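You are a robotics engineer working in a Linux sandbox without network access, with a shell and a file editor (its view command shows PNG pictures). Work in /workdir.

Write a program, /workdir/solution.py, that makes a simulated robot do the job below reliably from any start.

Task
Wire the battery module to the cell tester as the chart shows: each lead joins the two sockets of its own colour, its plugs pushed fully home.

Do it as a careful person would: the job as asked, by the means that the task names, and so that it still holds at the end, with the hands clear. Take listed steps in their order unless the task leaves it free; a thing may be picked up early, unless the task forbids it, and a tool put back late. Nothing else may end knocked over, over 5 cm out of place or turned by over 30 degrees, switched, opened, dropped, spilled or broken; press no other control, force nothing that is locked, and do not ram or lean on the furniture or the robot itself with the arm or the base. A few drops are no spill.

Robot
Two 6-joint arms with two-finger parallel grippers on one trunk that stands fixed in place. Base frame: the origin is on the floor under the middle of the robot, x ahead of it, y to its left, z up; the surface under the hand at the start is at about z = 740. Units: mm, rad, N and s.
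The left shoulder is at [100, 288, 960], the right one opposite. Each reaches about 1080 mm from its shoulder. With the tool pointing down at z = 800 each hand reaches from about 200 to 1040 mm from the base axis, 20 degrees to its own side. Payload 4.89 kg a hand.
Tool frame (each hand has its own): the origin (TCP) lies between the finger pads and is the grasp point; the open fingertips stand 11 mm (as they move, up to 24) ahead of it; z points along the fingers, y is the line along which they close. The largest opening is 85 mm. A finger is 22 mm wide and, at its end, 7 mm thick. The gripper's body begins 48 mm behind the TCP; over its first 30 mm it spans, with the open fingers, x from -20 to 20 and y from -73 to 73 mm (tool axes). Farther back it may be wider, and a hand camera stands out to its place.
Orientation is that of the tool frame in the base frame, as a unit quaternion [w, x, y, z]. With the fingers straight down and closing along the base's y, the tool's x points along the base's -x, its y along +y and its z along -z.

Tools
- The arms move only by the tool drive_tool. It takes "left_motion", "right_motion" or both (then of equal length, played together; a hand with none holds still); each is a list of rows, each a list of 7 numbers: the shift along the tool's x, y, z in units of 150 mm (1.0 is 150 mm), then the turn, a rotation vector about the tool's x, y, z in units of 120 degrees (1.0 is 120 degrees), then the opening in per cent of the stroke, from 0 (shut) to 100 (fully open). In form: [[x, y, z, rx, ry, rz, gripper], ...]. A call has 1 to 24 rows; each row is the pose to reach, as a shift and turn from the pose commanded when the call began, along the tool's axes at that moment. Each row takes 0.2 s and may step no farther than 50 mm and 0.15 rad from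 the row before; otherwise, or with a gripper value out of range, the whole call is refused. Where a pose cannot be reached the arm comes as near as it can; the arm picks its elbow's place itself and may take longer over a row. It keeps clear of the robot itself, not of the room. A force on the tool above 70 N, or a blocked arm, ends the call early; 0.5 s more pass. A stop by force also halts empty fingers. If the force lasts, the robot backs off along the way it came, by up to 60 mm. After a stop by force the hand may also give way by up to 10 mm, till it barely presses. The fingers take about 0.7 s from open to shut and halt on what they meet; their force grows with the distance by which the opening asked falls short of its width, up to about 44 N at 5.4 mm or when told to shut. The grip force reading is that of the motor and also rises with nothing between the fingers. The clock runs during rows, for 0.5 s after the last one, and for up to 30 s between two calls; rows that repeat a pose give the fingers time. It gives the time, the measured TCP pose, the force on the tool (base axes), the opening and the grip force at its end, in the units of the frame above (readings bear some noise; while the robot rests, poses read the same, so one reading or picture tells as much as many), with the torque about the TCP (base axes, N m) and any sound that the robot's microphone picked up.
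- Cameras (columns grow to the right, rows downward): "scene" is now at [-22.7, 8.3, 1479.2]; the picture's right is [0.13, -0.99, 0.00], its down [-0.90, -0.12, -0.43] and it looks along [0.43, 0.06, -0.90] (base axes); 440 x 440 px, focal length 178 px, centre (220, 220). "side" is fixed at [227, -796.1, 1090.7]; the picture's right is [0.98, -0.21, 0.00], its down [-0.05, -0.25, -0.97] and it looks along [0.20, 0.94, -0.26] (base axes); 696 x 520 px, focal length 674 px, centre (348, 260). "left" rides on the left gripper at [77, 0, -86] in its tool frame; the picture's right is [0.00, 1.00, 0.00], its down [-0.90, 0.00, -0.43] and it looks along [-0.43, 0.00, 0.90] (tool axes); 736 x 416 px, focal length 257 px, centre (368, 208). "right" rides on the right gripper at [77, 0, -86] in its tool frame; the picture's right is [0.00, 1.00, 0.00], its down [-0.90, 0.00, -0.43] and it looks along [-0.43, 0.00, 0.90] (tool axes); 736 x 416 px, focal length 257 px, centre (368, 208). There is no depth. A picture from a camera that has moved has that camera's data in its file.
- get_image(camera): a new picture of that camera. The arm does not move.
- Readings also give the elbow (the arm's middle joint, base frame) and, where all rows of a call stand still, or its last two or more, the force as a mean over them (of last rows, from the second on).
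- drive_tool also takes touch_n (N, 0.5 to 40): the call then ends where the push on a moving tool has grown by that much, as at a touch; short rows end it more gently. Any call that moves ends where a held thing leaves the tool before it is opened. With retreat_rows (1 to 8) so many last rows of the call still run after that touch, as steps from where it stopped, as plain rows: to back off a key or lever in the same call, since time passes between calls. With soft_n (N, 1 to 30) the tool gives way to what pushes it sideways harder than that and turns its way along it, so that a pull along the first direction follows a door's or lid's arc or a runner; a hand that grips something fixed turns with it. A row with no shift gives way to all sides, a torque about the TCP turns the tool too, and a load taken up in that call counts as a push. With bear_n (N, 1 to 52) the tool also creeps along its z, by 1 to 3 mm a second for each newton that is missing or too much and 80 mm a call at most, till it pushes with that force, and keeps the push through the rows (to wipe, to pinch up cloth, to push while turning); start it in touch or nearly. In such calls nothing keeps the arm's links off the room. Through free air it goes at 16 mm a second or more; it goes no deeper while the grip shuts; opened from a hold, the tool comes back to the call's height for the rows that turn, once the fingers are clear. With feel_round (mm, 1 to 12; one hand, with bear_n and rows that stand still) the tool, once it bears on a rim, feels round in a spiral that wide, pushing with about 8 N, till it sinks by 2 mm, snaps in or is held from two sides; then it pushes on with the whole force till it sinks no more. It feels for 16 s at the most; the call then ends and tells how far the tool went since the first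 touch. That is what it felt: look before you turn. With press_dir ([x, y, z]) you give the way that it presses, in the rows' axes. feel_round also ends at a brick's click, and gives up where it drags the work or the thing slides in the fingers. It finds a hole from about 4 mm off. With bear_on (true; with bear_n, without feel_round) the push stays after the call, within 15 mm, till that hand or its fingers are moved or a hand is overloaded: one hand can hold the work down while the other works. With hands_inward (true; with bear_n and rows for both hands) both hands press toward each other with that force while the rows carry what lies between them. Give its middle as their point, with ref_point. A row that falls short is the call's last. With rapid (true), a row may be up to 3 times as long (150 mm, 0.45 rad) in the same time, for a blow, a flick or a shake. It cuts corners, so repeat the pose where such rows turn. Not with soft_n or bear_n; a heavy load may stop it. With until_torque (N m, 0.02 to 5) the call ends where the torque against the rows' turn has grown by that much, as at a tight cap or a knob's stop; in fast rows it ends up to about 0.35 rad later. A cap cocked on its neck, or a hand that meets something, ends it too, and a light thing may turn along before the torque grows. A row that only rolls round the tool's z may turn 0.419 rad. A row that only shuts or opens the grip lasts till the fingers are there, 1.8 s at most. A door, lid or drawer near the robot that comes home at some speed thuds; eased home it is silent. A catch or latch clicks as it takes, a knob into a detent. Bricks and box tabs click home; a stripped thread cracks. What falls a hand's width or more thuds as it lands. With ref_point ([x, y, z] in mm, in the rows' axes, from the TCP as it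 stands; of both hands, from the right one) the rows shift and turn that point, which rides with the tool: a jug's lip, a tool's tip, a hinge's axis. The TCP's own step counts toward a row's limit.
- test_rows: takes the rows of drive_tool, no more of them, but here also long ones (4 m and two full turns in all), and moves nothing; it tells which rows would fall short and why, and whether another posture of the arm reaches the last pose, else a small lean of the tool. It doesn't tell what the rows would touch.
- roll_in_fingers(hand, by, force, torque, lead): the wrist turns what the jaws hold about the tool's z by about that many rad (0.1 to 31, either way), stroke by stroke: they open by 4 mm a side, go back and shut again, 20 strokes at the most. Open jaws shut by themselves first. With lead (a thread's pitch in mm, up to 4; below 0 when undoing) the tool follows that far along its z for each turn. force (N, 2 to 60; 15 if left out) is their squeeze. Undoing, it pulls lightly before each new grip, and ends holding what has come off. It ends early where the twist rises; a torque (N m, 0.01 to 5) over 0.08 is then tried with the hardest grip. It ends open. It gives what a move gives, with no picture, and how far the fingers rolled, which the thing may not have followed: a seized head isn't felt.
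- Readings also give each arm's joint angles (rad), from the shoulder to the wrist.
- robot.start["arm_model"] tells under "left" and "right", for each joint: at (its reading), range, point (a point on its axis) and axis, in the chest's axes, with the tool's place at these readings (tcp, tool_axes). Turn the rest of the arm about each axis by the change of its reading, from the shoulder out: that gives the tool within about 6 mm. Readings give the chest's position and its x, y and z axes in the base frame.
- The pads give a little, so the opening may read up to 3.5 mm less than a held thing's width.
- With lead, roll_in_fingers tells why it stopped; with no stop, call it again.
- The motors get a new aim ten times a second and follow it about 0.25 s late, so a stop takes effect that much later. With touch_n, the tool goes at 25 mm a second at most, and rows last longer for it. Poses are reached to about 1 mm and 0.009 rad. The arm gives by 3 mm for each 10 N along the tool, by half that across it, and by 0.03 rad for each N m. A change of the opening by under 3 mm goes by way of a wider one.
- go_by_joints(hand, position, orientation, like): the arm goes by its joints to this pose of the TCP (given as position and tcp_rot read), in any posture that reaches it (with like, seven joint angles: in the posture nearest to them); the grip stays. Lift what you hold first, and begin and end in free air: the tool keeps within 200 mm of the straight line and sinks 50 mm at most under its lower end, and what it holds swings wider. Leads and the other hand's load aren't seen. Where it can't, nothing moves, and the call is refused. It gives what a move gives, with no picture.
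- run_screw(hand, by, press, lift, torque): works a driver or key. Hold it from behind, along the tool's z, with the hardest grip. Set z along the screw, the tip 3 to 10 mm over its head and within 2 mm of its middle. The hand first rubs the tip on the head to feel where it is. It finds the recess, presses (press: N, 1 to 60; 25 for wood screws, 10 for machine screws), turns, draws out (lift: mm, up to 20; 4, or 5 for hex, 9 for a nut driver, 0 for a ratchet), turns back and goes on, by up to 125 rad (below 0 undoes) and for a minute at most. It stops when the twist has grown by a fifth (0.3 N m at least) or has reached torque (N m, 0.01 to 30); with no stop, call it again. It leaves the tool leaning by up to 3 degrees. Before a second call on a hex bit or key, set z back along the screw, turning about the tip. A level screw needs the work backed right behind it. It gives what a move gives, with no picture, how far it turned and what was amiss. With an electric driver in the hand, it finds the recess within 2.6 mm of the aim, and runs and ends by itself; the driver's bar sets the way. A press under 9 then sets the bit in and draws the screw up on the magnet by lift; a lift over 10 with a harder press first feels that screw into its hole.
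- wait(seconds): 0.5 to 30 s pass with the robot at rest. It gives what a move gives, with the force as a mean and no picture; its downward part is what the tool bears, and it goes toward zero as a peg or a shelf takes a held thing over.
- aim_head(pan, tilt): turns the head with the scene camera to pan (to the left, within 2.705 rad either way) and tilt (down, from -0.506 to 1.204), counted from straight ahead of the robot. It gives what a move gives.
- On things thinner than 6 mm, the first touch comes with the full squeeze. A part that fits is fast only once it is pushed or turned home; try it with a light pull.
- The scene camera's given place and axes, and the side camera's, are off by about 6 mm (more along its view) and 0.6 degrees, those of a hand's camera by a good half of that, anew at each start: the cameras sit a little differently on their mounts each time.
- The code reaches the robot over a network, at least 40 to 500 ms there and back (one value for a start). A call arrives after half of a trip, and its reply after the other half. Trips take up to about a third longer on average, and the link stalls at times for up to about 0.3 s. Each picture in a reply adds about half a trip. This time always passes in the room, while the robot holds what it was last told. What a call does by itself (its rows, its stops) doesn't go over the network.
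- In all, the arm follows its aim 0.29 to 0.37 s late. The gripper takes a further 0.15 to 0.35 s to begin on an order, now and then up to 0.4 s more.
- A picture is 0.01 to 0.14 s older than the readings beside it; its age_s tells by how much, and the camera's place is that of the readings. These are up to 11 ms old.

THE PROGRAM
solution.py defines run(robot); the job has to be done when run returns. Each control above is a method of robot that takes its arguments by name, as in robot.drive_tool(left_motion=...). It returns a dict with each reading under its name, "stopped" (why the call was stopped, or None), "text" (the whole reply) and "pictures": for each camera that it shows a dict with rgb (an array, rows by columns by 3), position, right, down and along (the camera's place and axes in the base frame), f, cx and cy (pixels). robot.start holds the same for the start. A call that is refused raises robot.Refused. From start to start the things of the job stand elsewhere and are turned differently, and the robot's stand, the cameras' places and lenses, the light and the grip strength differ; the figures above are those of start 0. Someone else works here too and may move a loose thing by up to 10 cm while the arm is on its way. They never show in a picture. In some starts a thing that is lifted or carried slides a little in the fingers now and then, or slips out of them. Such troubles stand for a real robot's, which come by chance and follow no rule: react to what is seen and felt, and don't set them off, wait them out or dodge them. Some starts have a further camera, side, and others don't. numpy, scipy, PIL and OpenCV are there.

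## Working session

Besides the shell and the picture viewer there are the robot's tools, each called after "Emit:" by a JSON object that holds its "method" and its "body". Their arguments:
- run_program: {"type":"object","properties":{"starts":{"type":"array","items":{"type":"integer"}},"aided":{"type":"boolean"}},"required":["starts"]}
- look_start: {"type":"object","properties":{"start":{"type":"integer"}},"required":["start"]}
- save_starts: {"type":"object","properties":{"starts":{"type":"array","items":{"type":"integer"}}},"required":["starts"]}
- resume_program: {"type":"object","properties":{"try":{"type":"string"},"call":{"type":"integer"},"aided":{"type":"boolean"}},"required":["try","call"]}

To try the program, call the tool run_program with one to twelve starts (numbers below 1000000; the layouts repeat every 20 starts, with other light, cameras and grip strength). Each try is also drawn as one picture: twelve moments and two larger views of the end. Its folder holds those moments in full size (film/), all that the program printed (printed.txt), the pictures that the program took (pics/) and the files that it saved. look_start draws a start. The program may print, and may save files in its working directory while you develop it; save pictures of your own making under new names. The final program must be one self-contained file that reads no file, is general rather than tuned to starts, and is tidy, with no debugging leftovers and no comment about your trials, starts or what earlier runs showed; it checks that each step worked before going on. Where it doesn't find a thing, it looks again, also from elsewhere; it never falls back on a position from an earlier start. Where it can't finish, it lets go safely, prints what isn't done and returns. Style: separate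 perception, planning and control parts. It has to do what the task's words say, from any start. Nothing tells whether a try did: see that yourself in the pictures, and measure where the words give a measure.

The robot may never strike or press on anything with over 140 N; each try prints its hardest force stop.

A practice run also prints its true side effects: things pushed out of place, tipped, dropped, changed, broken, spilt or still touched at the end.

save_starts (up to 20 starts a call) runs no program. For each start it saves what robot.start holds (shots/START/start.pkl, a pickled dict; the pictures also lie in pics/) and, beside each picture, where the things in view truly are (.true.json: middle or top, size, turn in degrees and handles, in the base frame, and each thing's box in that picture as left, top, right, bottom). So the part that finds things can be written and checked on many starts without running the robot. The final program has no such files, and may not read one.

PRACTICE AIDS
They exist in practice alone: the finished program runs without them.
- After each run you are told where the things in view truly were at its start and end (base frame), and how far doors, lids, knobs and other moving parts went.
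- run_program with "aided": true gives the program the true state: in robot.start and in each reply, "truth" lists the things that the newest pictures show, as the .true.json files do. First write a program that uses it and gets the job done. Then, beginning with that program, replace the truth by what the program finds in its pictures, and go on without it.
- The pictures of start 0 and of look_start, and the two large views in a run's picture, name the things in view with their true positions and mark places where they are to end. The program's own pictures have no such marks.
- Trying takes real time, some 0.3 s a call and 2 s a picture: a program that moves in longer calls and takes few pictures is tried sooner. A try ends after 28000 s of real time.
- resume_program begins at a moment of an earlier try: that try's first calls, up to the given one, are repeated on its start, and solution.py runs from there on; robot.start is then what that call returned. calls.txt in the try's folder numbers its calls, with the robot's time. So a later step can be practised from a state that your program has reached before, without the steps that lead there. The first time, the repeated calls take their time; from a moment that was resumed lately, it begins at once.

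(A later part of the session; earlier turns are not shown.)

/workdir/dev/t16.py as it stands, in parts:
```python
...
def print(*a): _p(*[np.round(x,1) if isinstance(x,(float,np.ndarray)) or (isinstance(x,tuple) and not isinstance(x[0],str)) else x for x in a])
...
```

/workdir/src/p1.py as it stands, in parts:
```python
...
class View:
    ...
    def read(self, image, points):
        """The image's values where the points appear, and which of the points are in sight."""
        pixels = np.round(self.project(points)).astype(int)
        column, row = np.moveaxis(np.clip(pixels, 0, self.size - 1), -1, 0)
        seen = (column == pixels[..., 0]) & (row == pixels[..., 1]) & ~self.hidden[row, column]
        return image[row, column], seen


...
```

View /workdir/dev/a.png

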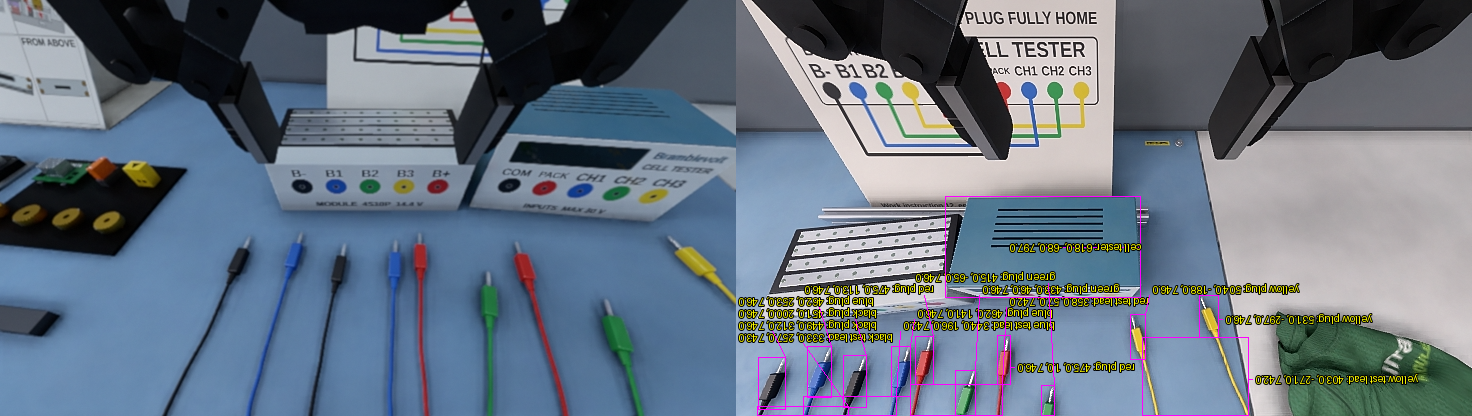

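```bash
cd /workdir && python3 - <<'EOF'
import cv2,numpy as np,pickle,glob
a=cv2.imread('start0/pics/000_side.png')
best=[]
for s in (0,1,2,3):
    f=glob.glob(f'shots/{s}/start.pkl')
    if f:
        P=pickle.load(open(f[0],'rb'))['pictures']; best.append({k:v['rgb'] for k,v in P.items()})
s=best[0]
print({k:v.shape for k,v in s.items()})
A=s['side'][...,::-1]; B=s['right'][::-1,::-1,::-1]
B=cv2.resize(B[150:260,100:420],None,fx=2.175,fy=2.175,interpolation=cv2.INTER_CUBIC)
cv2.imwrite('dev/a.png',np.vstack([A,B[:,:696]]))
EOF
```

```text
{'scene': (440, 440, 3), 'right': (416, 736, 3), 'left': (416, 736, 3), 'side': (520, 696, 3)}
```

View /workdir/dev/a.png

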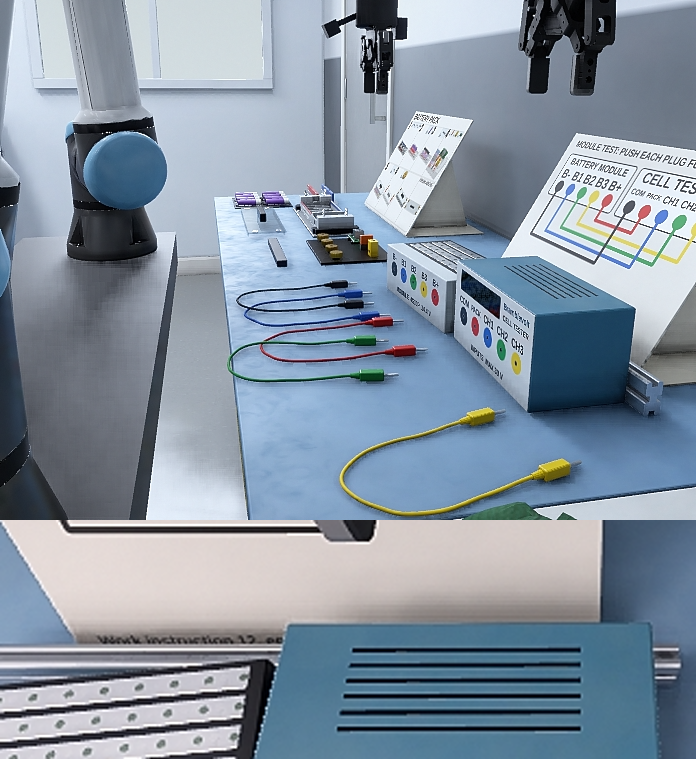

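```bash
cd /workdir && cat > dev/final.sh <<'EOF'
cd /workdir; cat src/p1.py src/p2.py src/p3.py src/p4.py | grep -v '# dev$' > solution.py; python3 -c "import solution"; rm -rf __pycache__
python3 - <<'PY'
import ast,collections,re
src=open('solution.py').read(); tree=ast.parse(src)
loads=collections.Counter()
for n in ast.walk(tree):
    if isinstance(n,ast.Name) and isinstance(n.ctx,ast.Load): loads[n.id]+=1
    if isinstance(n,ast.Attribute) and isinstance(n.ctx,ast.Load): loads[n.attr]+=1
for n in ast.walk(tree):
    if isinstance(n,(ast.FunctionDef,ast.ClassDef)) and not loads[n.name] and not n.name.startswith('__') and n.name!='run': print('unused def',n.name)
    if isinstance(n,ast.Attribute) and isinstance(n.ctx,ast.Store) and not loads[n.attr]: print('unused attr',n.attr)
    if isinstance(n,(ast.Import,ast.ImportFrom)):
        for a in n.names:
            if not loads[a.asname or a.name]: print('unused import',a.name)
    if isinstance(n,ast.FunctionDef):
        L={m.id for m in ast.walk(n) if isinstance(m,ast.Name) and isinstance(m.ctx,ast.Load)}
        for m in ast.walk(n):
            if isinstance(m,ast.Name) and isinstance(m.ctx,ast.Store) and m.id not in L and m.id!='_': print('unused local',n.name,m.id)
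            if isinstance(m,ast.ExceptHandler) and m.name and m.name not in L: print('unused exc',n.name)
        for a in n.args.args:
            if a.arg not in L and a.arg not in('self','cls'): print('unused arg',n.name,a.arg)
for n in tree.body:
    if isinstance(n,ast.Assign) and not loads[n.targets[0].id]: print('unused const',n.targets[0].id)
print('lines',src.count('\n'),'longest',max(map(len,src.splitlines())),'prints',re.findall(r'print\(.*',src))
print([l for l in src.splitlines() if '#' in l and '-----' not in l])
PY
EOF
sh dev/final.sh; grep -n "open(\|pickle\|truth\|import " solution.py
```

```text
lines 1671 longest 120 prints ['print(f"A step went wrong: {trouble}")', 'print("Not done: " + "; ".join(faults) if faults else "All five leads are wired.")']
['# Places along a plug, from the middle of its body toward the pin.', '# Geometry', '# Perception: pictures', '# Perception: socket rows', '# Perception: plugs and cables', '# How far a fit may shift a plug along, across and up, roll, pitch and yaw it, and widen its outline.', '# Planning', '# How far a wired lead hangs out from the devices at least, and how far from its socket a half-wired one ends.', "# Each arm turns about an upright axis. Over the bench a wrist has to keep off its own and the other's.", '# Control', "# A plug counts as home if the pictures and the arm's travel show it at least this far in.", '    # -- Looking', '    # -- Handling cables and plugs', '    # -- The job']
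7:import itertools
8:from copy import copy
9:from dataclasses import dataclass, replace
10:from functools import cached_property
12:import cv2
13:import numpy as np
14:from scipy.ndimage import map_coordinates
15:from scipy.optimize import least_squares
16:from scipy.sparse.csgraph import dijkstra
17:from scipy.spatial import cKDTree
18:from scipy.spatial.transform import Rotation
1048:    def way_is_open(self, spot, goal):
1066:            if not self.way_is_open(spot, goal):
```

Emit:
{"method": "run_program", "body": {"starts": [4000,4001,4002,4003,4004,4005,4006,4007,4008,4009,4010,4011]}}

```text
start 4000: the program ran to its end; ended at 861 s after 537 calls; force stops 0; side effects: none; picture: runs/018_start4000/film.png
truly, at the start (base frame, mm): black test lead middle [333.0, 257.0, 743.0]; black plug middle [449.0, 312.0, 746.0], turned -89.0 degrees; black plug middle [451.0, 200.0, 746.0], turned -92.0 degrees; blue test lead middle [344.0, 196.0, 742.0]; blue plug middle [462.0, 253.0, 746.0], turned -90.0 degrees; blue plug middle [462.0, 141.0, 746.0], turned -90.0 degrees; red test lead middle [358.0, 57.0, 742.0]; red plug middle [475.0, 113.0, 746.0], turned -90.0 degrees; red plug middle [475.0, 1.0, 746.0], turned -90.0 degrees; green test lead middle [308.0, 9.0, 743.0]; green plug middle [433.0, 46.0, 746.0], turned -99.0 degrees; green plug middle [415.0, -65.0, 746.0], turned -99.0 degrees; yellow test lead middle [403.0, -271.0, 742.0]; yellow plug middle [504.0, -188.0, 746.0], turned -76.0 degrees; yellow plug middle [531.0, -297.0, 746.0], turned -76.0 degrees; cell tester middle [618.0, -68.0, 797.0], turned -90.0 degrees
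truly, at the end (base frame, mm): black test lead middle [435.0, 126.0, 760.0]; black plug middle [521.0, 256.0, 785.0], turned -84.0 degrees; black plug middle [547.0, 12.0, 785.0], turned -90.0 degrees; blue test lead middle [446.0, 69.0, 764.0]; blue plug middle [525.0, 216.0, 785.0], turned -84.0 degrees; blue plug middle [547.0, -68.0, 785.0], turned -90.0 degrees; red test lead middle [428.0, 27.0, 763.0]; red plug middle [537.0, 97.0, 785.0], turned -85.0 degrees; red plug middle [547.0, -28.0, 785.0], turned -90.0 degrees; green test lead middle [449.0, 29.0, 761.0]; green plug middle [529.0, 176.0, 785.0], turned -84.0 degrees; green plug middle [547.0, -108.0, 785.0], turned -90.0 degrees; yellow test lead middle [449.0, -10.0, 765.0]; yellow plug middle [533.0, 137.0, 785.0], turned -84.0 degrees; yellow plug middle [547.0, -148.0, 785.0], turned -90.0 degrees; green t-shirt middle [381.0, -513.0, 762.0]
All five leads are wired.

start 4001: the program ran to its end; ended at 768 s after 525 calls; force stops 0; side effects: none; picture: runs/018_start4001/film.png
truly, at the start (base frame, mm): black test lead middle [387.0, 161.0, 742.0]; black plug middle [515.0, 158.0, 746.0], turned -116.0 degrees; black plug middle [466.0, 57.0, 746.0], turned -116.0 degrees; blue test lead middle [392.0, 41.0, 743.0]; blue plug middle [501.0, 117.0, 746.0], turned -82.0 degrees; blue plug middle [515.0, 3.0, 746.0], turned -80.0 degrees; red test lead middle [408.0, -96.0, 742.0]; red plug middle [525.0, -37.0, 746.0], turned -90.0 degrees; red plug middle [526.0, -149.0, 746.0], turned -90.0 degrees; green test lead middle [401.0, -156.0, 743.0]; green plug middle [512.0, -87.0, 746.0], turned -83.0 degrees; green plug middle [524.0, -198.0, 746.0], turned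 -84.0 degrees; yellow test lead middle [343.0, -396.0, 742.0]; yellow plug middle [450.0, -322.0, 746.0], turned -81.0 degrees; yellow plug middle [468.0, -433.0, 746.0], turned -81.0 degrees; cell tester middle [648.0, -218.0, 797.0], turned -94.0 degrees
truly, at the end (base frame, mm): black test lead middle [493.0, -2.0, 760.0]; black plug middle [596.0, 121.0, 785.0], turned -91.0 degrees; black plug middle [582.0, -134.0, 785.0], turned -93.0 degrees; blue test lead middle [502.0, -62.0, 762.0]; blue plug middle [595.0, 81.0, 785.0], turned -91.0 degrees; blue plug middle [577.0, -214.0, 785.0], turned -93.0 degrees; red test lead middle [472.0, -102.0, 763.0]; red plug middle [592.0, -39.0, 785.0], turned -92.0 degrees; red plug middle [579.0, -174.0, 785.0], turned -93.0 degrees; green test lead middle [501.0, -102.0, 760.0]; green plug middle [594.0, 41.0, 785.0], turned -91.0 degrees; green plug middle [575.0, -254.0, 785.0], turned -93.0 degrees; yellow test lead middle [496.0, -141.0, 766.0]; yellow plug middle [593.0, 1.0, 785.0], turned -92.0 degrees; yellow plug middle [573.0, -294.0, 785.0], turned -94.0 degrees; green t-shirt middle [431.0, -663.0, 762.0]
All five leads are wired.

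start 4002: the program ran to its end; ended at 866 s after 560 calls; force stops 0; side effects: none; picture: runs/018_start4002/film.png
truly, at the start (base frame, mm): black test lead middle [401.0, 357.0, 742.0]; black plug middle [529.0, 380.0, 746.0], turned -105.0 degrees; black plug middle [500.0, 272.0, 746.0], turned -105.0 degrees; blue test lead middle [479.0, 163.0, 743.0]; blue plug middle [591.0, 230.0, 746.0], turned -85.0 degrees; blue plug middle [602.0, 119.0, 746.0], turned -85.0 degrees; red test lead middle [473.0, 105.0, 742.0]; red plug middle [590.0, 163.0, 746.0], turned -89.0 degrees; red plug middle [591.0, 51.0, 746.0], turned -89.0 degrees; green test lead middle [480.0, -34.0, 743.0]; green plug middle [599.0, 20.0, 746.0], turned -91.0 degrees; green plug middle [596.0, -92.0, 746.0], turned -91.0 degrees; yellow test lead middle [369.0, -53.0, 742.0]; yellow plug middle [501.0, -59.0, 746.0], turned -117.0 degrees; yellow plug middle [445.0, -156.0, 746.0], turned -118.0 degrees; cell tester middle [710.0, -22.0, 797.0], turned -90.0 degrees
truly, at the end (base frame, mm): black test lead middle [546.0, 185.0, 761.0]; black plug middle [647.0, 312.0, 785.0], turned -90.0 degrees; black plug middle [638.0, 57.0, 785.0], turned -90.0 degrees; blue test lead middle [559.0, 126.0, 761.0]; blue plug middle [647.0, 272.0, 785.0], turned -90.0 degrees; blue plug middle [639.0, -23.0, 785.0], turned -90.0 degrees; red test lead middle [530.0, 86.0, 763.0]; red plug middle [647.0, 152.0, 785.0], turned -90.0 degrees; red plug middle [638.0, 17.0, 785.0], turned -90.0 degrees; green test lead middle [559.0, 85.0, 763.0]; green plug middle [647.0, 232.0, 785.0], turned -90.0 degrees; green plug middle [639.0, -63.0, 785.0], turned -90.0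 degrees; yellow test lead middle [558.0, 46.0, 764.0]; yellow plug middle [647.0, 192.0, 785.0], turned -90.0 degrees; yellow plug middle [639.0, -103.0, 785.0], turned -90.0 degrees; green t-shirt middle [481.0, -463.0, 762.0]
All five leads are wired.

start 4003: the program ran to its end; ended at 793 s after 555 calls; force stops 0; side effects: none; picture: runs/018_start4003/film.png
truly, at the start (base frame, mm): black test lead middle [367.0, 220.0, 742.0]; black plug middle [493.0, 253.0, 746.0], turned -101.0 degrees; black plug middle [472.0, 143.0, 746.0], turned -101.0 degrees; blue test lead middle [338.0, 156.0, 743.0]; blue plug middle [459.0, 207.0, 746.0], turned -92.0 degrees; blue plug middle [452.0, 95.0, 746.0], turned -92.0 degrees; red test lead middle [328.0, 15.0, 742.0]; red plug middle [449.0, 63.0, 746.0], turned -94.0 degrees; red plug middle [442.0, -49.0, 746.0], turned -94.0 degrees; green test lead middle [358.0, -139.0, 743.0]; green plug middle [475.0, -80.0, 746.0], turned -90.0 degrees; green plug middle [476.0, -192.0, 746.0], turned -90.0 degrees; yellow test lead middle [361.0, -162.0, 742.0]; yellow plug middle [483.0, -112.0, 746.0], turned -92.0 degrees; yellow plug middle [476.0, -224.0, 746.0], turned -94.0 degrees; cell tester middle [604.0, -126.0, 797.0], turned -89.0 degrees
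truly, at the end (base frame, mm): black test lead middle [444.0, 84.0, 761.0]; black plug middle [547.0, 212.0, 785.0], turned -90.0 degrees; black plug middle [531.0, -47.0, 785.0], turned -89.0 degrees; blue test lead middle [457.0, 24.0, 761.0]; blue plug middle [547.0, 172.0, 785.0], turned -90.0 degrees; blue plug middle [532.0, -127.0, 785.0], turned -89.0 degrees; red test lead middle [426.0, -13.0, 762.0]; red plug middle [547.0, 52.0, 785.0], turned -90.0 degrees; red plug middle [532.0, -87.0, 785.0], turned -89.0 degrees; green test lead middle [459.0, -16.0, 760.0]; green plug middle [547.0, 132.0, 785.0], turned -90.0 degrees; green plug middle [533.0, -166.0, 785.0], turned -89.0 degrees; yellow test lead middle [457.0, -56.0, 764.0]; yellow plug middle [547.0, 92.0, 785.0], turned -90.0 degrees; yellow plug middle [534.0, -206.0, 785.0], turned -89.0 degrees; green t-shirt middle [381.0, -563.0, 762.0]
All five leads are wired.

start 4004: the program ran to its end; ended at 908 s after 490 calls; force stops 0; side effects: none; picture: runs/018_start4004/film.png
truly, at the start (base frame, mm): black test lead middle [391.0, 287.0, 742.0]; black plug middle [516.0, 320.0, 746.0], turned -101.0 degrees; black plug middle [497.0, 210.0, 746.0], turned -102.0 degrees; blue test lead middle [394.0, 267.0, 743.0]; blue plug middle [533.0, 255.0, 746.0], turned -115.0 degrees; blue plug middle [458.0, 166.0, 746.0], turned -117.0 degrees; red test lead middle [307.0, 107.0, 742.0]; red plug middle [435.0, 86.0, 746.0], turned -125.0 degrees; red plug middle [371.0, -6.0, 746.0], turned -125.0 degrees; green test lead middle [331.0, -121.0, 742.0]; green plug middle [444.0, -57.0, 746.0], turned -86.0 degrees; green plug middle [452.0, -168.0, 746.0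], turned -86.0 degrees; yellow test lead middle [255.0, -264.0, 740.0]; yellow plug middle [373.0, -211.0, 746.0], turned -91.0 degrees; yellow plug middle [371.0, -323.0, 746.0], turned -91.0 degrees; cell tester middle [618.0, -168.0, 797.0], turned -90.0 degrees
truly, at the end (base frame, mm): black test lead middle [449.0, 37.0, 761.0]; black plug middle [547.0, 162.0, 785.0], turned -90.0 degrees; black plug middle [547.0, -87.0, 785.0], turned -90.0 degrees; blue test lead middle [460.0, -22.0, 762.0]; blue plug middle [547.0, 122.0, 785.0], turned -90.0 degrees; blue plug middle [547.0, -167.0, 785.0], turned -90.0 degrees; red test lead middle [433.0, -64.0, 763.0]; red plug middle [548.0, 2.0, 785.0], turned -90.0 degrees; red plug middle [547.0, -127.0, 785.0], turned -90.0 degrees; green test lead middle [461.0, -63.0, 760.0]; green plug middle [547.0, 82.0, 785.0], turned -90.0 degrees; green plug middle [547.0, -207.0, 785.0], turned -90.0 degrees; yellow test lead middle [461.0, -102.0, 761.0]; yellow plug middle [547.0, 42.0, 785.0], turned -90.0 degrees; yellow plug middle [546.0, -247.0, 785.0], turned -90.0 degrees; green t-shirt middle [381.0, -613.0, 762.0]
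All five leads are wired.

start 4005: the program ran to its end; ended at 837 s after 553 calls; force stops 0; side effects: none; picture: runs/018_start4005/film.png
truly, at the start (base frame, mm): black test lead middle [312.0, 162.0, 742.0]; black plug middle [397.0, 256.0, 746.0], turned -71.0 degrees; black plug middle [445.0, 155.0, 746.0], turned -73.0 degrees; blue test lead middle [327.0, 156.0, 743.0]; blue plug middle [441.0, 215.0, 746.0], turned -92.0 degrees; blue plug middle [447.0, 102.0, 746.0], turned -85.0 degrees; red test lead middle [342.0, 5.0, 743.0]; red plug middle [458.0, 63.0, 746.0], turned -89.0 degrees; red plug middle [460.0, -49.0, 746.0], turned -89.0 degrees; green test lead middle [342.0, -72.0, 742.0]; green plug middle [451.0, -3.0, 746.0], turned -83.0 degrees; green plug middle [465.0, -114.0, 746.0], turned -83.0 degrees; yellow test lead middle [297.0, -203.0, 742.0]; yellow plug middle [416.0, -150.0, 746.0], turned -91.0 degrees; yellow plug middle [413.0, -262.0, 746.0], turned -91.0 degrees; cell tester middle [618.0, -118.0, 797.0], turned -90.0 degrees
truly, at the end (base frame, mm): black test lead middle [450.0, 87.0, 760.0]; black plug middle [547.0, 212.0, 785.0], turned -90.0 degrees; black plug middle [547.0, -38.0, 785.0], turned -90.0 degrees; blue test lead middle [461.0, 27.0, 761.0]; blue plug middle [547.0, 172.0, 785.0], turned -90.0 degrees; blue plug middle [547.0, -118.0, 785.0], turned -90.0 degrees; red test lead middle [434.0, -13.0, 762.0]; red plug middle [547.0, 52.0, 785.0], turned -90.0 degrees; red plug middle [547.0, -78.0, 785.0], turned -90.0 degrees; green test lead middle [457.0, -12.0, 772.0]; green plug middle [547.0, 132.0, 785.0], turned -90.0 degrees; green plug middle [547.0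, -158.0, 785.0], turned -90.0 degrees; yellow test lead middle [459.0, -53.0, 765.0]; yellow plug middle [547.0, 92.0, 785.0], turned -90.0 degrees; yellow plug middle [547.0, -198.0, 785.0], turned -90.0 degrees; green t-shirt middle [381.0, -563.0, 762.0]
All five leads are wired.

start 4006: the program ran to its end; ended at 975 s after 564 calls; force stops 0; side effects: none; picture: runs/018_start4006/film.png
truly, at the start (base frame, mm): black test lead middle [318.0, 265.0, 742.0]; black plug middle [448.0, 262.0, 746.0], turned -117.0 degrees; black plug middle [397.0, 162.0, 746.0], turned -117.0 degrees; blue test lead middle [366.0, 80.0, 742.0]; blue plug middle [495.0, 99.0, 746.0], turned -107.0 degrees; blue plug middle [462.0, -8.0, 746.0], turned -107.0 degrees; red test lead middle [359.0, 12.0, 743.0]; red plug middle [478.0, 63.0, 746.0], turned -91.0 degrees; red plug middle [475.0, -49.0, 746.0], turned -91.0 degrees; green test lead middle [358.0, -136.0, 742.0]; green plug middle [475.0, -80.0, 746.0], turned -90.0 degrees; green plug middle [475.0, -192.0, 746.0], turned -90.0 degrees; yellow test lead middle [251.0, -155.0, 739.0]; yellow plug middle [382.0, -156.0, 746.0], turned -116.0 degrees; yellow plug middle [332.0, -256.0, 746.0], turned -116.0 degrees; cell tester middle [600.0, -123.0, 797.0], turned -90.0 degrees
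truly, at the end (base frame, mm): black test lead middle [441.0, 87.0, 761.0]; black plug middle [547.0, 212.0, 785.0], turned -90.0 degrees; black plug middle [528.0, -44.0, 785.0], turned -90.0 degrees; blue test lead middle [451.0, 24.0, 772.0]; blue plug middle [547.0, 172.0, 785.0], turned -90.0 degrees; blue plug middle [528.0, -124.0, 785.0], turned -90.0 degrees; red test lead middle [425.0, -12.0, 761.0]; red plug middle [547.0, 52.0, 785.0], turned -90.0 degrees; red plug middle [528.0, -84.0, 785.0], turned -90.0 degrees; green test lead middle [454.0, -14.0, 763.0]; green plug middle [547.0, 132.0, 785.0], turned -90.0 degrees; green plug middle [528.0, -164.0, 785.0], turned -90.0 degrees; yellow test lead middle [455.0, -53.0, 761.0]; yellow plug middle [547.0, 92.0, 785.0], turned -90.0 degrees; yellow plug middle [529.0, -204.0, 785.0], turned -90.0 degrees; green t-shirt middle [381.0, -563.0, 762.0]
All five leads are wired.

start 4007: the program ran to its end; ended at 1196 s after 716 calls; force stops 0; side effects: none; picture: runs/018_start4007/film.png
truly, at the start (base frame, mm): black test lead middle [380.0, 277.0, 742.0]; black plug middle [505.0, 312.0, 746.0], turned -100.0 degrees; black plug middle [486.0, 202.0, 746.0], turned -100.0 degrees; blue test lead middle [419.0, 39.0, 742.0]; blue plug middle [540.0, 89.0, 746.0], turned -93.0 degrees; blue plug middle [534.0, -23.0, 746.0], turned -93.0 degrees; red test lead middle [402.0, -40.0, 743.0]; red plug middle [517.0, 22.0, 746.0], turned -87.0 degrees; red plug middle [522.0, -90.0, 746.0], turned -87.0 degrees; green test lead middle [315.0, -92.0, 742.0]; green plug middle [435.0, -40.0, 746.0], turned -92.0 degrees; green plug middle [430.0, -152.0, 746.0], turned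 -92.0 degrees; yellow test lead middle [404.0, -250.0, 742.0]; yellow plug middle [525.0, -204.0, 746.0], turned -95.0 degrees; yellow plug middle [516.0, -315.0, 746.0], turned -95.0 degrees; cell tester middle [661.0, -168.0, 797.0], turned -92.0 degrees
truly, at the end (base frame, mm): black test lead middle [489.0, 40.0, 760.0]; black plug middle [578.0, 169.0, 785.0], turned -89.0 degrees; black plug middle [592.0, -86.0, 785.0], turned -92.0 degrees; blue test lead middle [497.0, -26.0, 764.0]; blue plug middle [578.0, 129.0, 785.0], turned -89.0 degrees; blue plug middle [590.0, -165.0, 785.0], turned -92.0 degrees; red test lead middle [478.0, -79.0, 762.0]; red plug middle [581.0, 9.0, 785.0], turned -89.0 degrees; red plug middle [591.0, -126.0, 785.0], turned -92.0 degrees; green test lead middle [500.0, -61.0, 760.0]; green plug middle [579.0, 89.0, 785.0], turned -89.0 degrees; green plug middle [589.0, -206.0, 785.0], turned -92.0 degrees; yellow test lead middle [499.0, -100.0, 761.0]; yellow plug middle [580.0, 49.0, 785.0], turned -89.0 degrees; yellow plug middle [587.0, -245.0, 785.0], turned -92.0 degrees; green t-shirt middle [431.0, -613.0, 762.0]
A step went wrong: there is no free place to grip the lead
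A step went wrong: there is no free place to grip the lead
A step went wrong: there is no free place to grip the lead
A step went wrong: there is no free place to grip the lead
A step went wrong: there is no free place to grip the lead
All five leads are wired.

start 4008: the program ran to its end; ended at 790 s after 502 calls; force stops 0; side effects: none; picture: runs/018_start4008/film.png
truly, at the start (base frame, mm): black test lead middle [327.0, 250.0, 742.0]; black plug middle [455.0, 276.0, 746.0], turned -104.0 degrees; black plug middle [428.0, 168.0, 746.0], turned -104.0 degrees; blue test lead middle [328.0, 22.0, 745.0]; blue plug middle [429.0, 117.0, 746.0], turned -72.0 degrees; blue plug middle [447.0, 5.0, 746.0], turned -65.0 degrees; red test lead middle [336.0, 13.0, 743.0]; red plug middle [466.0, 62.0, 746.0], turned -94.0 degrees; red plug middle [440.0, -50.0, 746.0], turned -92.0 degrees; green test lead middle [359.0, -130.0, 742.0]; green plug middle [480.0, -81.0, 746.0], turned -94.0 degrees; green plug middle [473.0, -193.0, 746.0], turned -94.0 degrees; yellow test lead middle [396.0, -321.0, 742.0]; yellow plug middle [491.0, -232.0, 746.0], turned -72.0 degrees; yellow plug middle [525.0, -339.0, 746.0], turned -72.0 degrees; cell tester middle [618.0, -118.0, 797.0], turned -90.0 degrees
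truly, at the end (base frame, mm): black test lead middle [437.0, 81.0, 761.0]; black plug middle [526.0, 209.0, 785.0], turned -88.0 degrees; black plug middle [547.0, -38.0, 785.0], turned -90.0 degrees; blue test lead middle [449.0, 20.0, 761.0]; blue plug middle [527.0, 169.0, 785.0], turned -88.0 degrees; blue plug middle [546.0, -118.0, 785.0], turned -90.0 degrees; red test lead middle [425.0, -21.0, 763.0]; red plug middle [531.0, 49.0, 785.0], turned -88.0 degrees; red plug middle [546.0, -78.0, 785.0], turned -90.0 degrees; green test lead middle [449.0, -18.0, 763.0]; green plug middle [528.0, 129.0, 785.0], turned -88.0 degrees; green plug middle [547.0, -158.0, 785.0], turned -90.0 degrees; yellow test lead middle [449.0, -57.0, 765.0]; yellow plug middle [529.0, 89.0, 785.0], turned -88.0 degrees; yellow plug middle [547.0, -198.0, 785.0], turned -90.0 degrees; green t-shirt middle [381.0, -563.0, 762.0]
All five leads are wired.

start 4009: the program ran to its end; ended at 947 s after 534 calls; force stops 0; side effects: none; picture: runs/018_start4009/film.png
truly, at the start (base frame, mm): black test lead middle [390.0, 327.0, 742.0]; black plug middle [507.0, 384.0, 746.0], turned -89.0 degrees; black plug middle [508.0, 272.0, 746.0], turned -89.0 degrees; blue test lead middle [331.0, 172.0, 742.0]; blue plug middle [452.0, 220.0, 746.0], turned -94.0 degrees; blue plug middle [445.0, 108.0, 746.0], turned -94.0 degrees; red test lead middle [324.0, 17.0, 743.0]; red plug middle [444.0, 67.0, 746.0], turned -93.0 degrees; red plug middle [439.0, -45.0, 746.0], turned -93.0 degrees; green test lead middle [307.0, -64.0, 742.0]; green plug middle [421.0, -1.0, 746.0], turned -86.0 degrees; green plug middle [428.0, -113.0, 746.0], turned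 -86.0 degrees; yellow test lead middle [280.0, -265.0, 742.0]; yellow plug middle [398.0, -212.0, 746.0], turned -91.0 degrees; yellow plug middle [396.0, -324.0, 746.0], turned -91.0 degrees; output socket middle [551.0, 439.0, 762.0], turned -90.0 degrees
truly, at the end (base frame, mm): black test lead middle [437.0, 86.0, 761.0]; black plug middle [533.0, 211.0, 785.0], turned -90.0 degrees; black plug middle [537.0, -39.0, 785.0], turned -91.0 degrees; blue test lead middle [449.0, 26.0, 761.0]; blue plug middle [533.0, 171.0, 785.0], turned -90.0 degrees; blue plug middle [536.0, -119.0, 785.0], turned -91.0 degrees; red test lead middle [422.0, -16.0, 761.0]; red plug middle [533.0, 51.0, 785.0], turned -90.0 degrees; red plug middle [537.0, -80.0, 785.0], turned -91.0 degrees; green test lead middle [445.0, -14.0, 771.0]; green plug middle [534.0, 131.0, 785.0], turned -90.0 degrees; green plug middle [536.0, -160.0, 785.0], turned -91.0 degrees; yellow test lead middle [448.0, -54.0, 762.0]; yellow plug middle [534.0, 91.0, 785.0], turned -90.0 degrees; yellow plug middle [535.0, -199.0, 785.0], turned -91.0 degrees; green t-shirt middle [381.0, -563.0, 762.0]
All five leads are wired.

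start 4010: the program ran to its end; ended at 825 s after 519 calls; force stops 0; side effects: none; picture: runs/018_start4010/film.png
truly, at the start (base frame, mm): black test lead middle [367.0, 350.0, 742.0]; black plug middle [497.0, 368.0, 746.0], turned -108.0 degrees; black plug middle [461.0, 262.0, 746.0], turned -108.0 degrees; blue test lead middle [349.0, 74.0, 743.0]; blue plug middle [466.0, 130.0, 746.0], turned -89.0 degrees; blue plug middle [467.0, 18.0, 746.0], turned -89.0 degrees; red test lead middle [319.0, 18.0, 742.0]; red plug middle [442.0, 62.0, 746.0], turned -96.0 degrees; red plug middle [430.0, -49.0, 746.0], turned -96.0 degrees; green test lead middle [358.0, -136.0, 742.0]; green plug middle [475.0, -80.0, 746.0], turned -90.0 degrees; green plug middle [475.0, -192.0, 746.0], turned -90.0 degrees; yellow test lead middle [270.0, -301.0, 742.0]; yellow plug middle [371.0, -219.0, 746.0], turned -77.0 degrees; yellow plug middle [397.0, -328.0, 746.0], turned -77.0 degrees; cell tester middle [616.0, -122.0, 797.0], turned -91.0 degrees
truly, at the end (base frame, mm): black test lead middle [449.0, 85.0, 761.0]; black plug middle [547.0, 212.0, 785.0], turned -90.0 degrees; black plug middle [546.0, -41.0, 785.0], turned -91.0 degrees; blue test lead middle [461.0, 26.0, 761.0]; blue plug middle [547.0, 172.0, 785.0], turned -90.0 degrees; blue plug middle [545.0, -121.0, 785.0], turned -91.0 degrees; red test lead middle [433.0, -14.0, 762.0]; red plug middle [547.0, 52.0, 785.0], turned -91.0 degrees; red plug middle [545.0, -81.0, 785.0], turned -91.0 degrees; green test lead middle [460.0, -14.0, 762.0]; green plug middle [547.0, 132.0, 785.0], turned -90.0 degrees; green plug middle [544.0, -161.0, 785.0], turned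 -91.0 degrees; yellow test lead middle [459.0, -53.0, 764.0]; yellow plug middle [547.0, 92.0, 785.0], turned -90.0 degrees; yellow plug middle [543.0, -201.0, 785.0], turned -91.0 degrees; green t-shirt middle [381.0, -563.0, 762.0]
All five leads are wired.

start 4011: the program ran to its end; ended at 806 s after 560 calls; force stops 0; side effects: none; picture: runs/018_start4011/film.png
truly, at the start (base frame, mm): black test lead middle [382.0, 117.0, 742.0]; black plug middle [493.0, 184.0, 746.0], turned -84.0 degrees; black plug middle [504.0, 72.0, 746.0], turned -84.0 degrees; blue test lead middle [438.0, -67.0, 743.0]; blue plug middle [544.0, 10.0, 746.0], turned -80.0 degrees; blue plug middle [564.0, -100.0, 746.0], turned -79.0 degrees; red test lead middle [479.0, -108.0, 742.0]; red plug middle [587.0, -34.0, 746.0], turned -81.0 degrees; red plug middle [604.0, -145.0, 746.0], turned -81.0 degrees; green test lead middle [440.0, -230.0, 742.0]; green plug middle [561.0, -181.0, 746.0], turned -93.0 degrees; green plug middle [554.0, -293.0, 746.0], turned -93.0 degrees; yellow test lead middle [487.0, -302.0, 743.0]; yellow plug middle [601.0, -240.0, 746.0], turned -87.0 degrees; yellow plug middle [607.0, -352.0, 746.0], turned -87.0 degrees; thumb nut middle [573.0, 329.0, 753.0], turned 90.0 degrees
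truly, at the end (base frame, mm): black test lead middle [543.0, -16.0, 761.0]; black plug middle [637.0, 109.0, 785.0], turned -90.0 degrees; black plug middle [647.0, -138.0, 785.0], turned -90.0 degrees; blue test lead middle [555.0, -75.0, 761.0]; blue plug middle [637.0, 69.0, 785.0], turned -90.0 degrees; blue plug middle [647.0, -218.0, 785.0], turned -90.0 degrees; red test lead middle [529.0, -123.0, 763.0]; red plug middle [636.0, -51.0, 785.0], turned -91.0 degrees; red plug middle [647.0, -178.0, 785.0], turned -90.0 degrees; green test lead middle [553.0, -116.0, 764.0]; green plug middle [636.0, 29.0, 785.0], turned -90.0 degrees; green plug middle [647.0, -258.0, 785.0], turned -90.0 degrees; yellow test lead middle [554.0, -156.0, 761.0]; yellow plug middle [636.0, -11.0, 785.0], turned -90.0 degrees; yellow plug middle [646.0, -298.0, 785.0], turned -90.0 degrees; green t-shirt middle [481.0, -663.0, 762.0]
All five leads are wired.
```

Emit:
{"method": "run_program", "body": {"starts": [4012,4013,4014,4015,4016,4017,4018,4019]}}

```text
start 4012: the program ran to its end; ended at 1042 s after 695 calls; force stops 0; side effects: none; picture: runs/019_start4012/film.png
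truly, at the start (base frame, mm): black test lead middle [322.0, 174.0, 742.0]; black plug middle [441.0, 227.0, 746.0], turned -92.0 degrees; black plug middle [438.0, 115.0, 746.0], turned -92.0 degrees; blue test lead middle [393.0, 52.0, 743.0]; blue plug middle [526.0, 54.0, 746.0], turned -118.0 degrees; blue plug middle [473.0, -45.0, 746.0], turned -118.0 degrees; red test lead middle [362.0, -44.0, 742.0]; red plug middle [480.0, 10.0, 746.0], turned -91.0 degrees; red plug middle [478.0, -102.0, 746.0], turned -91.0 degrees; green test lead middle [433.0, -144.0, 744.0]; green plug middle [553.0, -117.0, 746.0], turned -100.0 degrees; green plug middle [534.0, -228.0, 746.0], turned -100.0 degrees; yellow test lead middle [427.0, -247.0, 742.0]; yellow plug middle [536.0, -175.0, 746.0], turned -82.0 degrees; yellow plug middle [551.0, -286.0, 746.0], turned -82.0 degrees; battery module middle [668.0, 82.0, 780.0], turned -90.0 degrees
truly, at the end (base frame, mm): black test lead middle [499.0, 36.0, 760.0]; black plug middle [597.0, 162.0, 785.0], turned -90.0 degrees; black plug middle [597.0, -88.0, 785.0], turned -90.0 degrees; blue test lead middle [510.0, -24.0, 765.0]; blue plug middle [597.0, 122.0, 785.0], turned -90.0 degrees; blue plug middle [597.0, -168.0, 785.0], turned -90.0 degrees; red test lead middle [483.0, -65.0, 763.0]; red plug middle [597.0, 2.0, 785.0], turned -90.0 degrees; red plug middle [597.0, -128.0, 785.0], turned -90.0 degrees; green test lead middle [512.0, -59.0, 767.0]; green plug middle [597.0, 82.0, 785.0], turned -90.0 degrees; green plug middle [597.0, -208.0, 785.0], turned -90.0 degrees; yellow test lead middle [509.0, -102.0, 766.0]; yellow plug middle [597.0, 42.0, 785.0], turned -90.0 degrees; yellow plug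 middle [597.0, -248.0, 785.0], turned -90.0 degrees; green t-shirt middle [431.0, -613.0, 762.0]
All five leads are wired.

start 4013: the program ran to its end; ended at 856 s after 584 calls; force stops 0; side effects: none; picture: runs/019_start4013/film.png
truly, at the start (base frame, mm): black test lead middle [459.0, 258.0, 743.0]; black plug middle [579.0, 305.0, 746.0], turned -93.0 degrees; black plug middle [573.0, 194.0, 746.0], turned -93.0 degrees; blue test lead middle [431.0, 193.0, 742.0]; blue plug middle [547.0, 253.0, 746.0], turned -88.0 degrees; blue plug middle [551.0, 141.0, 746.0], turned -89.0 degrees; red test lead middle [389.0, 117.0, 743.0]; red plug middle [497.0, 189.0, 746.0], turned -82.0 degrees; red plug middle [513.0, 78.0, 746.0], turned -82.0 degrees; green test lead middle [482.0, -49.0, 742.0]; green plug middle [609.0, -24.0, 746.0], turned -105.0 degrees; green plug middle [581.0, -133.0, 746.0], turned -105.0 degrees; yellow test lead middle [380.0, -184.0, 742.0]; yellow plug middle [510.0, -189.0, 746.0], turned -118.0 degrees; yellow plug middle [458.0, -288.0, 746.0], turned -118.0 degrees; battery module middle [706.0, 188.0, 780.0], turned -90.0 degrees
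truly, at the end (base frame, mm): black test lead middle [549.0, 141.0, 760.0]; black plug middle [644.0, 267.0, 785.0], turned -89.0 degrees; black plug middle [647.0, 12.0, 785.0], turned -90.0 degrees; blue test lead middle [558.0, 78.0, 771.0]; blue plug middle [645.0, 227.0, 785.0], turned -89.0 degrees; blue plug middle [647.0, -68.0, 785.0], turned -90.0 degrees; red test lead middle [534.0, 33.0, 761.0]; red plug middle [647.0, 108.0, 785.0], turned -89.0 degrees; red plug middle [647.0, -29.0, 785.0], turned -90.0 degrees; green test lead middle [561.0, 38.0, 765.0]; green plug middle [646.0, 188.0, 785.0], turned -89.0 degrees; green plug middle [647.0, -108.0, 785.0], turned -90.0 degrees; yellow test lead middle [561.0, -1.0, 765.0]; yellow plug middle [646.0, 148.0, 785.0], turned -89.0 degrees; yellow plug middle [647.0, -148.0, 785.0], turned -90.0 degrees; green t-shirt middle [481.0, -513.0, 762.0]
All five leads are wired.

start 4014: the program ran to its end; ended at 870 s after 519 calls; force stops 0; side effects: none; picture: runs/019_start4014/film.png
truly, at the start (base frame, mm): black test lead middle [364.0, 320.0, 742.0]; black plug middle [487.0, 362.0, 746.0], turned -97.0 degrees; black plug middle [474.0, 251.0, 746.0], turned -97.0 degrees; blue test lead middle [332.0, 153.0, 742.0]; blue plug middle [452.0, 206.0, 746.0], turned -92.0 degrees; blue plug middle [448.0, 94.0, 746.0], turned -92.0 degrees; red test lead middle [358.0, 7.0, 742.0]; red plug middle [475.0, 63.0, 746.0], turned -90.0 degrees; red plug middle [475.0, -49.0, 746.0], turned -90.0 degrees; green test lead middle [304.0, -165.0, 742.0]; green plug middle [401.0, -79.0, 746.0], turned -74.0 degrees; green plug middle [432.0, -187.0, 746.0], turned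 -74.0 degrees; yellow test lead middle [398.0, -358.0, 742.0]; yellow plug middle [458.0, -242.0, 746.0], turned -53.0 degrees; yellow plug middle [525.0, -331.0, 746.0], turned -53.0 degrees; cell tester middle [618.0, -118.0, 797.0], turned -90.0 degrees
truly, at the end (base frame, mm): black test lead middle [431.0, 73.0, 762.0]; black plug middle [515.0, 205.0, 785.0], turned -82.0 degrees; black plug middle [547.0, -38.0, 785.0], turned -90.0 degrees; blue test lead middle [443.0, 15.0, 762.0]; blue plug middle [520.0, 165.0, 785.0], turned -81.0 degrees; blue plug middle [547.0, -118.0, 785.0], turned -90.0 degrees; red test lead middle [429.0, -24.0, 763.0]; red plug middle [538.0, 46.0, 785.0], turned -82.0 degrees; red plug middle [547.0, -78.0, 785.0], turned -90.0 degrees; green test lead middle [447.0, -23.0, 761.0]; green plug middle [526.0, 125.0, 785.0], turned -81.0 degrees; green plug middle [547.0, -158.0, 785.0], turned -90.0 degrees; yellow test lead middle [449.0, -62.0, 763.0]; yellow plug middle [532.0, 86.0, 785.0], turned -82.0 degrees; yellow plug middle [547.0, -198.0, 785.0], turned -90.0 degrees; green t-shirt middle [381.0, -563.0, 762.0]
All five leads are wired.

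start 4015: the program ran to its end; ended at 955 s after 628 calls; force stops 0; side effects: none; picture: runs/019_start4015/film.png
truly, at the start (base frame, mm): black test lead middle [264.0, 208.0, 741.0]; black plug middle [382.0, 265.0, 746.0], turned -90.0 degrees; black plug middle [380.0, 152.0, 746.0], turned -89.0 degrees; blue test lead middle [349.0, 163.0, 742.0]; blue plug middle [467.0, 217.0, 746.0], turned -91.0 degrees; blue plug middle [465.0, 105.0, 746.0], turned -91.0 degrees; red test lead middle [298.0, 16.0, 743.0]; red plug middle [416.0, 74.0, 746.0], turned -91.0 degrees; red plug middle [415.0, -38.0, 746.0], turned -91.0 degrees; green test lead middle [298.0, -39.0, 742.0]; green plug middle [419.0, 9.0, 746.0], turned -93.0 degrees; green plug middle [411.0, -103.0, 746.0], turned -95.0 degrees; yellow test lead middle [349.0, -203.0, 742.0]; yellow plug middle [464.0, -142.0, 746.0], turned -87.0 degrees; yellow plug middle [469.0, -253.0, 746.0], turned -87.0 degrees; battery module middle [585.0, 133.0, 780.0], turned -88.0 degrees
truly, at the end (base frame, mm): black test lead middle [426.0, 83.0, 760.0]; black plug middle [513.0, 212.0, 785.0], turned -89.0 degrees; black plug middle [534.0, -42.0, 785.0], turned -93.0 degrees; blue test lead middle [434.0, 24.0, 765.0]; blue plug middle [514.0, 172.0, 785.0], turned -89.0 degrees; blue plug middle [529.0, -122.0, 785.0], turned -94.0 degrees; red test lead middle [410.0, -18.0, 762.0]; red plug middle [516.0, 52.0, 785.0], turned -89.0 degrees; red plug middle [532.0, -82.0, 785.0], turned -93.0 degrees; green test lead middle [431.0, -16.0, 772.0]; green plug middle [515.0, 132.0, 785.0], turned -89.0 degrees; green plug middle [527.0, -162.0, 785.0], turned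 -94.0 degrees; yellow test lead middle [433.0, -55.0, 765.0]; yellow plug middle [515.0, 92.0, 785.0], turned -89.0 degrees; yellow plug middle [524.0, -202.0, 785.0], turned -94.0 degrees; green t-shirt middle [381.0, -563.0, 762.0]
All five leads are wired.

start 4016: the program ran to its end; ended at 775 s after 526 calls; force stops 0; side effects: none; picture: runs/019_start4016/film.png
truly, at the start (base frame, mm): black test lead middle [399.0, 267.0, 743.0]; black plug middle [528.0, 259.0, 746.0], turned -119.0 degrees; black plug middle [474.0, 161.0, 746.0], turned -119.0 degrees; blue test lead middle [450.0, 187.0, 742.0]; blue plug middle [578.0, 208.0, 746.0], turned -106.0 degrees; blue plug middle [547.0, 101.0, 746.0], turned -106.0 degrees; red test lead middle [465.0, 3.0, 742.0]; red plug middle [582.0, 61.0, 746.0], turned -89.0 degrees; red plug middle [583.0, -51.0, 746.0], turned -89.0 degrees; green test lead middle [367.0, -115.0, 741.0]; green plug middle [462.0, -26.0, 746.0], turned -72.0 degrees; green plug middle [496.0, -133.0, 746.0], turned -73.0 degrees; yellow test lead middle [395.0, -247.0, 742.0]; yellow plug middle [524.0, -228.0, 746.0], turned -107.0 degrees; yellow plug middle [490.0, -335.0, 746.0], turned -107.0 degrees; battery module middle [713.0, 131.0, 780.0], turned -88.0 degrees
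truly, at the end (base frame, mm): black test lead middle [536.0, 84.0, 760.0]; black plug middle [642.0, 209.0, 785.0], turned -89.0 degrees; black plug middle [625.0, -42.0, 785.0], turned -88.0 degrees; blue test lead middle [547.0, 25.0, 767.0]; blue plug middle [643.0, 169.0, 785.0], turned -88.0 degrees; blue plug middle [627.0, -122.0, 785.0], turned -88.0 degrees; red test lead middle [523.0, -13.0, 763.0]; red plug middle [645.0, 50.0, 785.0], turned -89.0 degrees; red plug middle [626.0, -82.0, 785.0], turned -88.0 degrees; green test lead middle [552.0, -16.0, 760.0]; green plug middle [644.0, 129.0, 785.0], turned -89.0 degrees; green plug middle [629.0, -162.0, 785.0], turned -88.0 degrees; yellow test lead middle [549.0, -55.0, 769.0]; yellow plug middle [645.0, 89.0, 785.0], turned -89.0 degrees; yellow plug middle [630.0, -202.0, 785.0], turned -88.0 degrees; green t-shirt middle [481.0, -563.0, 762.0]
All five leads are wired.

start 4017: the program ran to its end; ended at 871 s after 553 calls; force stops 0; side effects: none; picture: runs/019_start4017/film.png
truly, at the start (base frame, mm): black test lead middle [339.0, 249.0, 743.0]; black plug middle [439.0, 323.0, 746.0], turned -81.0 degrees; black plug middle [470.0, 213.0, 746.0], turned -83.0 degrees; blue test lead middle [317.0, 225.0, 742.0]; blue plug middle [443.0, 262.0, 746.0], turned -99.0 degrees; blue plug middle [425.0, 151.0, 746.0], turned -99.0 degrees; red test lead middle [307.0, 46.0, 743.0]; red plug middle [419.0, 116.0, 746.0], turned -83.0 degrees; red plug middle [430.0, 4.0, 746.0], turned -84.0 degrees; green test lead middle [275.0, 5.0, 742.0]; green plug middle [400.0, 43.0, 746.0], turned -98.0 degrees; green plug middle [383.0, -67.0, 746.0], turned -98.0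 degrees; yellow test lead middle [238.0, -145.0, 737.0]; yellow plug middle [365.0, -114.0, 746.0], turned -108.0 degrees; yellow plug middle [337.0, -226.0, 746.0], turned -95.0 degrees; battery module middle [605.0, 196.0, 780.0], turned -84.0 degrees
truly, at the end (base frame, mm): black test lead middle [439.0, 134.0, 760.0]; black plug middle [526.0, 267.0, 785.0], turned -84.0 degrees; black plug middle [547.0, 12.0, 785.0], turned -90.0 degrees; blue test lead middle [452.0, 75.0, 765.0]; blue plug middle [531.0, 228.0, 785.0], turned -84.0 degrees; blue plug middle [547.0, -68.0, 785.0], turned -90.0 degrees; red test lead middle [432.0, 34.0, 762.0]; red plug middle [543.0, 108.0, 785.0], turned -84.0 degrees; red plug middle [547.0, -28.0, 785.0], turned -90.0 degrees; green test lead middle [452.0, 36.0, 772.0]; green plug middle [535.0, 188.0, 785.0], turned -84.0 degrees; green plug middle [547.0, -108.0, 785.0], turned -90.0 degrees; yellow test lead middle [456.0, -4.0, 766.0]; yellow plug middle [539.0, 148.0, 785.0], turned -84.0 degrees; yellow plug middle [547.0, -148.0, 785.0], turned -90.0 degrees; green t-shirt middle [381.0, -513.0, 762.0]
All five leads are wired.

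start 4018: the program ran to its end; ended at 883 s after 556 calls; force stops 0; side effects: none; picture: runs/019_start4018/film.png
truly, at the start (base frame, mm): black test lead middle [309.0, 367.0, 742.0]; black plug middle [430.0, 414.0, 746.0], turned -94.0 degrees; black plug middle [422.0, 303.0, 746.0], turned -94.0 degrees; blue test lead middle [315.0, 206.0, 742.0]; blue plug middle [430.0, 268.0, 746.0], turned -87.0 degrees; blue plug middle [435.0, 156.0, 746.0], turned -87.0 degrees; red test lead middle [298.0, 78.0, 742.0]; red plug middle [420.0, 123.0, 746.0], turned -95.0 degrees; red plug middle [410.0, 12.0, 746.0], turned -95.0 degrees; green test lead middle [368.0, -47.0, 742.0]; green plug middle [496.0, -25.0, 746.0], turned -105.0 degrees; green plug middle [466.0, -133.0, 746.0], turned -104.0 degrees; yellow test lead middle [370.0, -146.0, 743.0]; yellow plug middle [474.0, -67.0, 746.0], turned -79.0 degrees; yellow plug middle [497.0, -176.0, 746.0], turned -78.0 degrees; cell tester middle [618.0, -68.0, 797.0], turned -90.0 degrees
truly, at the end (base frame, mm): black test lead middle [436.0, 130.0, 761.0]; black plug middle [522.0, 261.0, 785.0], turned -85.0 degrees; black plug middle [547.0, 12.0, 785.0], turned -90.0 degrees; blue test lead middle [448.0, 72.0, 763.0]; blue plug middle [526.0, 221.0, 785.0], turned -85.0 degrees; blue plug middle [547.0, -68.0, 785.0], turned -90.0 degrees; red test lead middle [428.0, 31.0, 761.0]; red plug middle [536.0, 102.0, 785.0], turned -85.0 degrees; red plug middle [547.0, -28.0, 785.0], turned -90.0 degrees; green test lead middle [447.0, 31.0, 770.0]; green plug middle [529.0, 181.0, 785.0], turned -85.0 degrees; green plug middle [546.0, -108.0, 785.0], turned -90.0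 degrees; yellow test lead middle [452.0, -8.0, 761.0]; yellow plug middle [533.0, 141.0, 785.0], turned -85.0 degrees; yellow plug middle [546.0, -148.0, 785.0], turned -91.0 degrees; green t-shirt middle [381.0, -513.0, 762.0]
All five leads are wired.

start 4019: the program ran to its end; ended at 903 s after 580 calls; force stops 0; side effects: none; picture: runs/019_start4019/film.png
truly, at the start (base frame, mm): black test lead middle [334.0, 96.0, 743.0]; black plug middle [439.0, 169.0, 746.0], turned -83.0 degrees; black plug middle [461.0, 61.0, 746.0], turned -82.0 degrees; blue test lead middle [361.0, 90.0, 742.0]; blue plug middle [488.0, 122.0, 746.0], turned -102.0 degrees; blue plug middle [465.0, 13.0, 746.0], turned -95.0 degrees; red test lead middle [353.0, -71.0, 742.0]; red plug middle [474.0, -24.0, 746.0], turned -94.0 degrees; red plug middle [466.0, -135.0, 746.0], turned -94.0 degrees; green test lead middle [358.0, -215.0, 742.0]; green plug middle [481.0, -173.0, 746.0], turned -96.0 degrees; green plug middle [468.0, -284.0, 746.0], turned -96.0 degrees; yellow test lead middle [328.0, -310.0, 743.0]; yellow plug middle [418.0, -219.0, 746.0], turned -72.0 degrees; yellow plug middle [458.0, -324.0, 746.0], turned -70.0 degrees; cell tester middle [599.0, -226.0, 797.0], turned -93.0 degrees
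truly, at the end (base frame, mm): black test lead middle [431.0, -14.0, 761.0]; black plug middle [526.0, 111.0, 785.0], turned -89.0 degrees; black plug middle [532.0, -142.0, 785.0], turned -93.0 degrees; blue test lead middle [438.0, -75.0, 766.0]; blue plug middle [527.0, 71.0, 785.0], turned -89.0 degrees; blue plug middle [528.0, -222.0, 785.0], turned -93.0 degrees; red test lead middle [415.0, -114.0, 762.0]; red plug middle [529.0, -49.0, 785.0], turned -89.0 degrees; red plug middle [530.0, -182.0, 785.0], turned -93.0 degrees; green test lead middle [439.0, -114.0, 763.0]; green plug middle [528.0, 31.0, 785.0], turned -89.0 degrees; green plug middle [525.0, -262.0, 785.0], turned -93.0 degrees; yellow test lead middle [440.0, -154.0, 761.0]; yellow plug middle [528.0, -9.0, 785.0], turned -89.0 degrees; yellow plug middle [523.0, -301.0, 785.0], turned -93.0 degrees; green t-shirt middle [381.0, -663.0, 762.0]
A step went wrong: stopped in row 2 (right hand): the force on the tool changed by as much as was asked; the commanded pose now lies on the row's line, as far along as the tool got
All five leads are wired.
```

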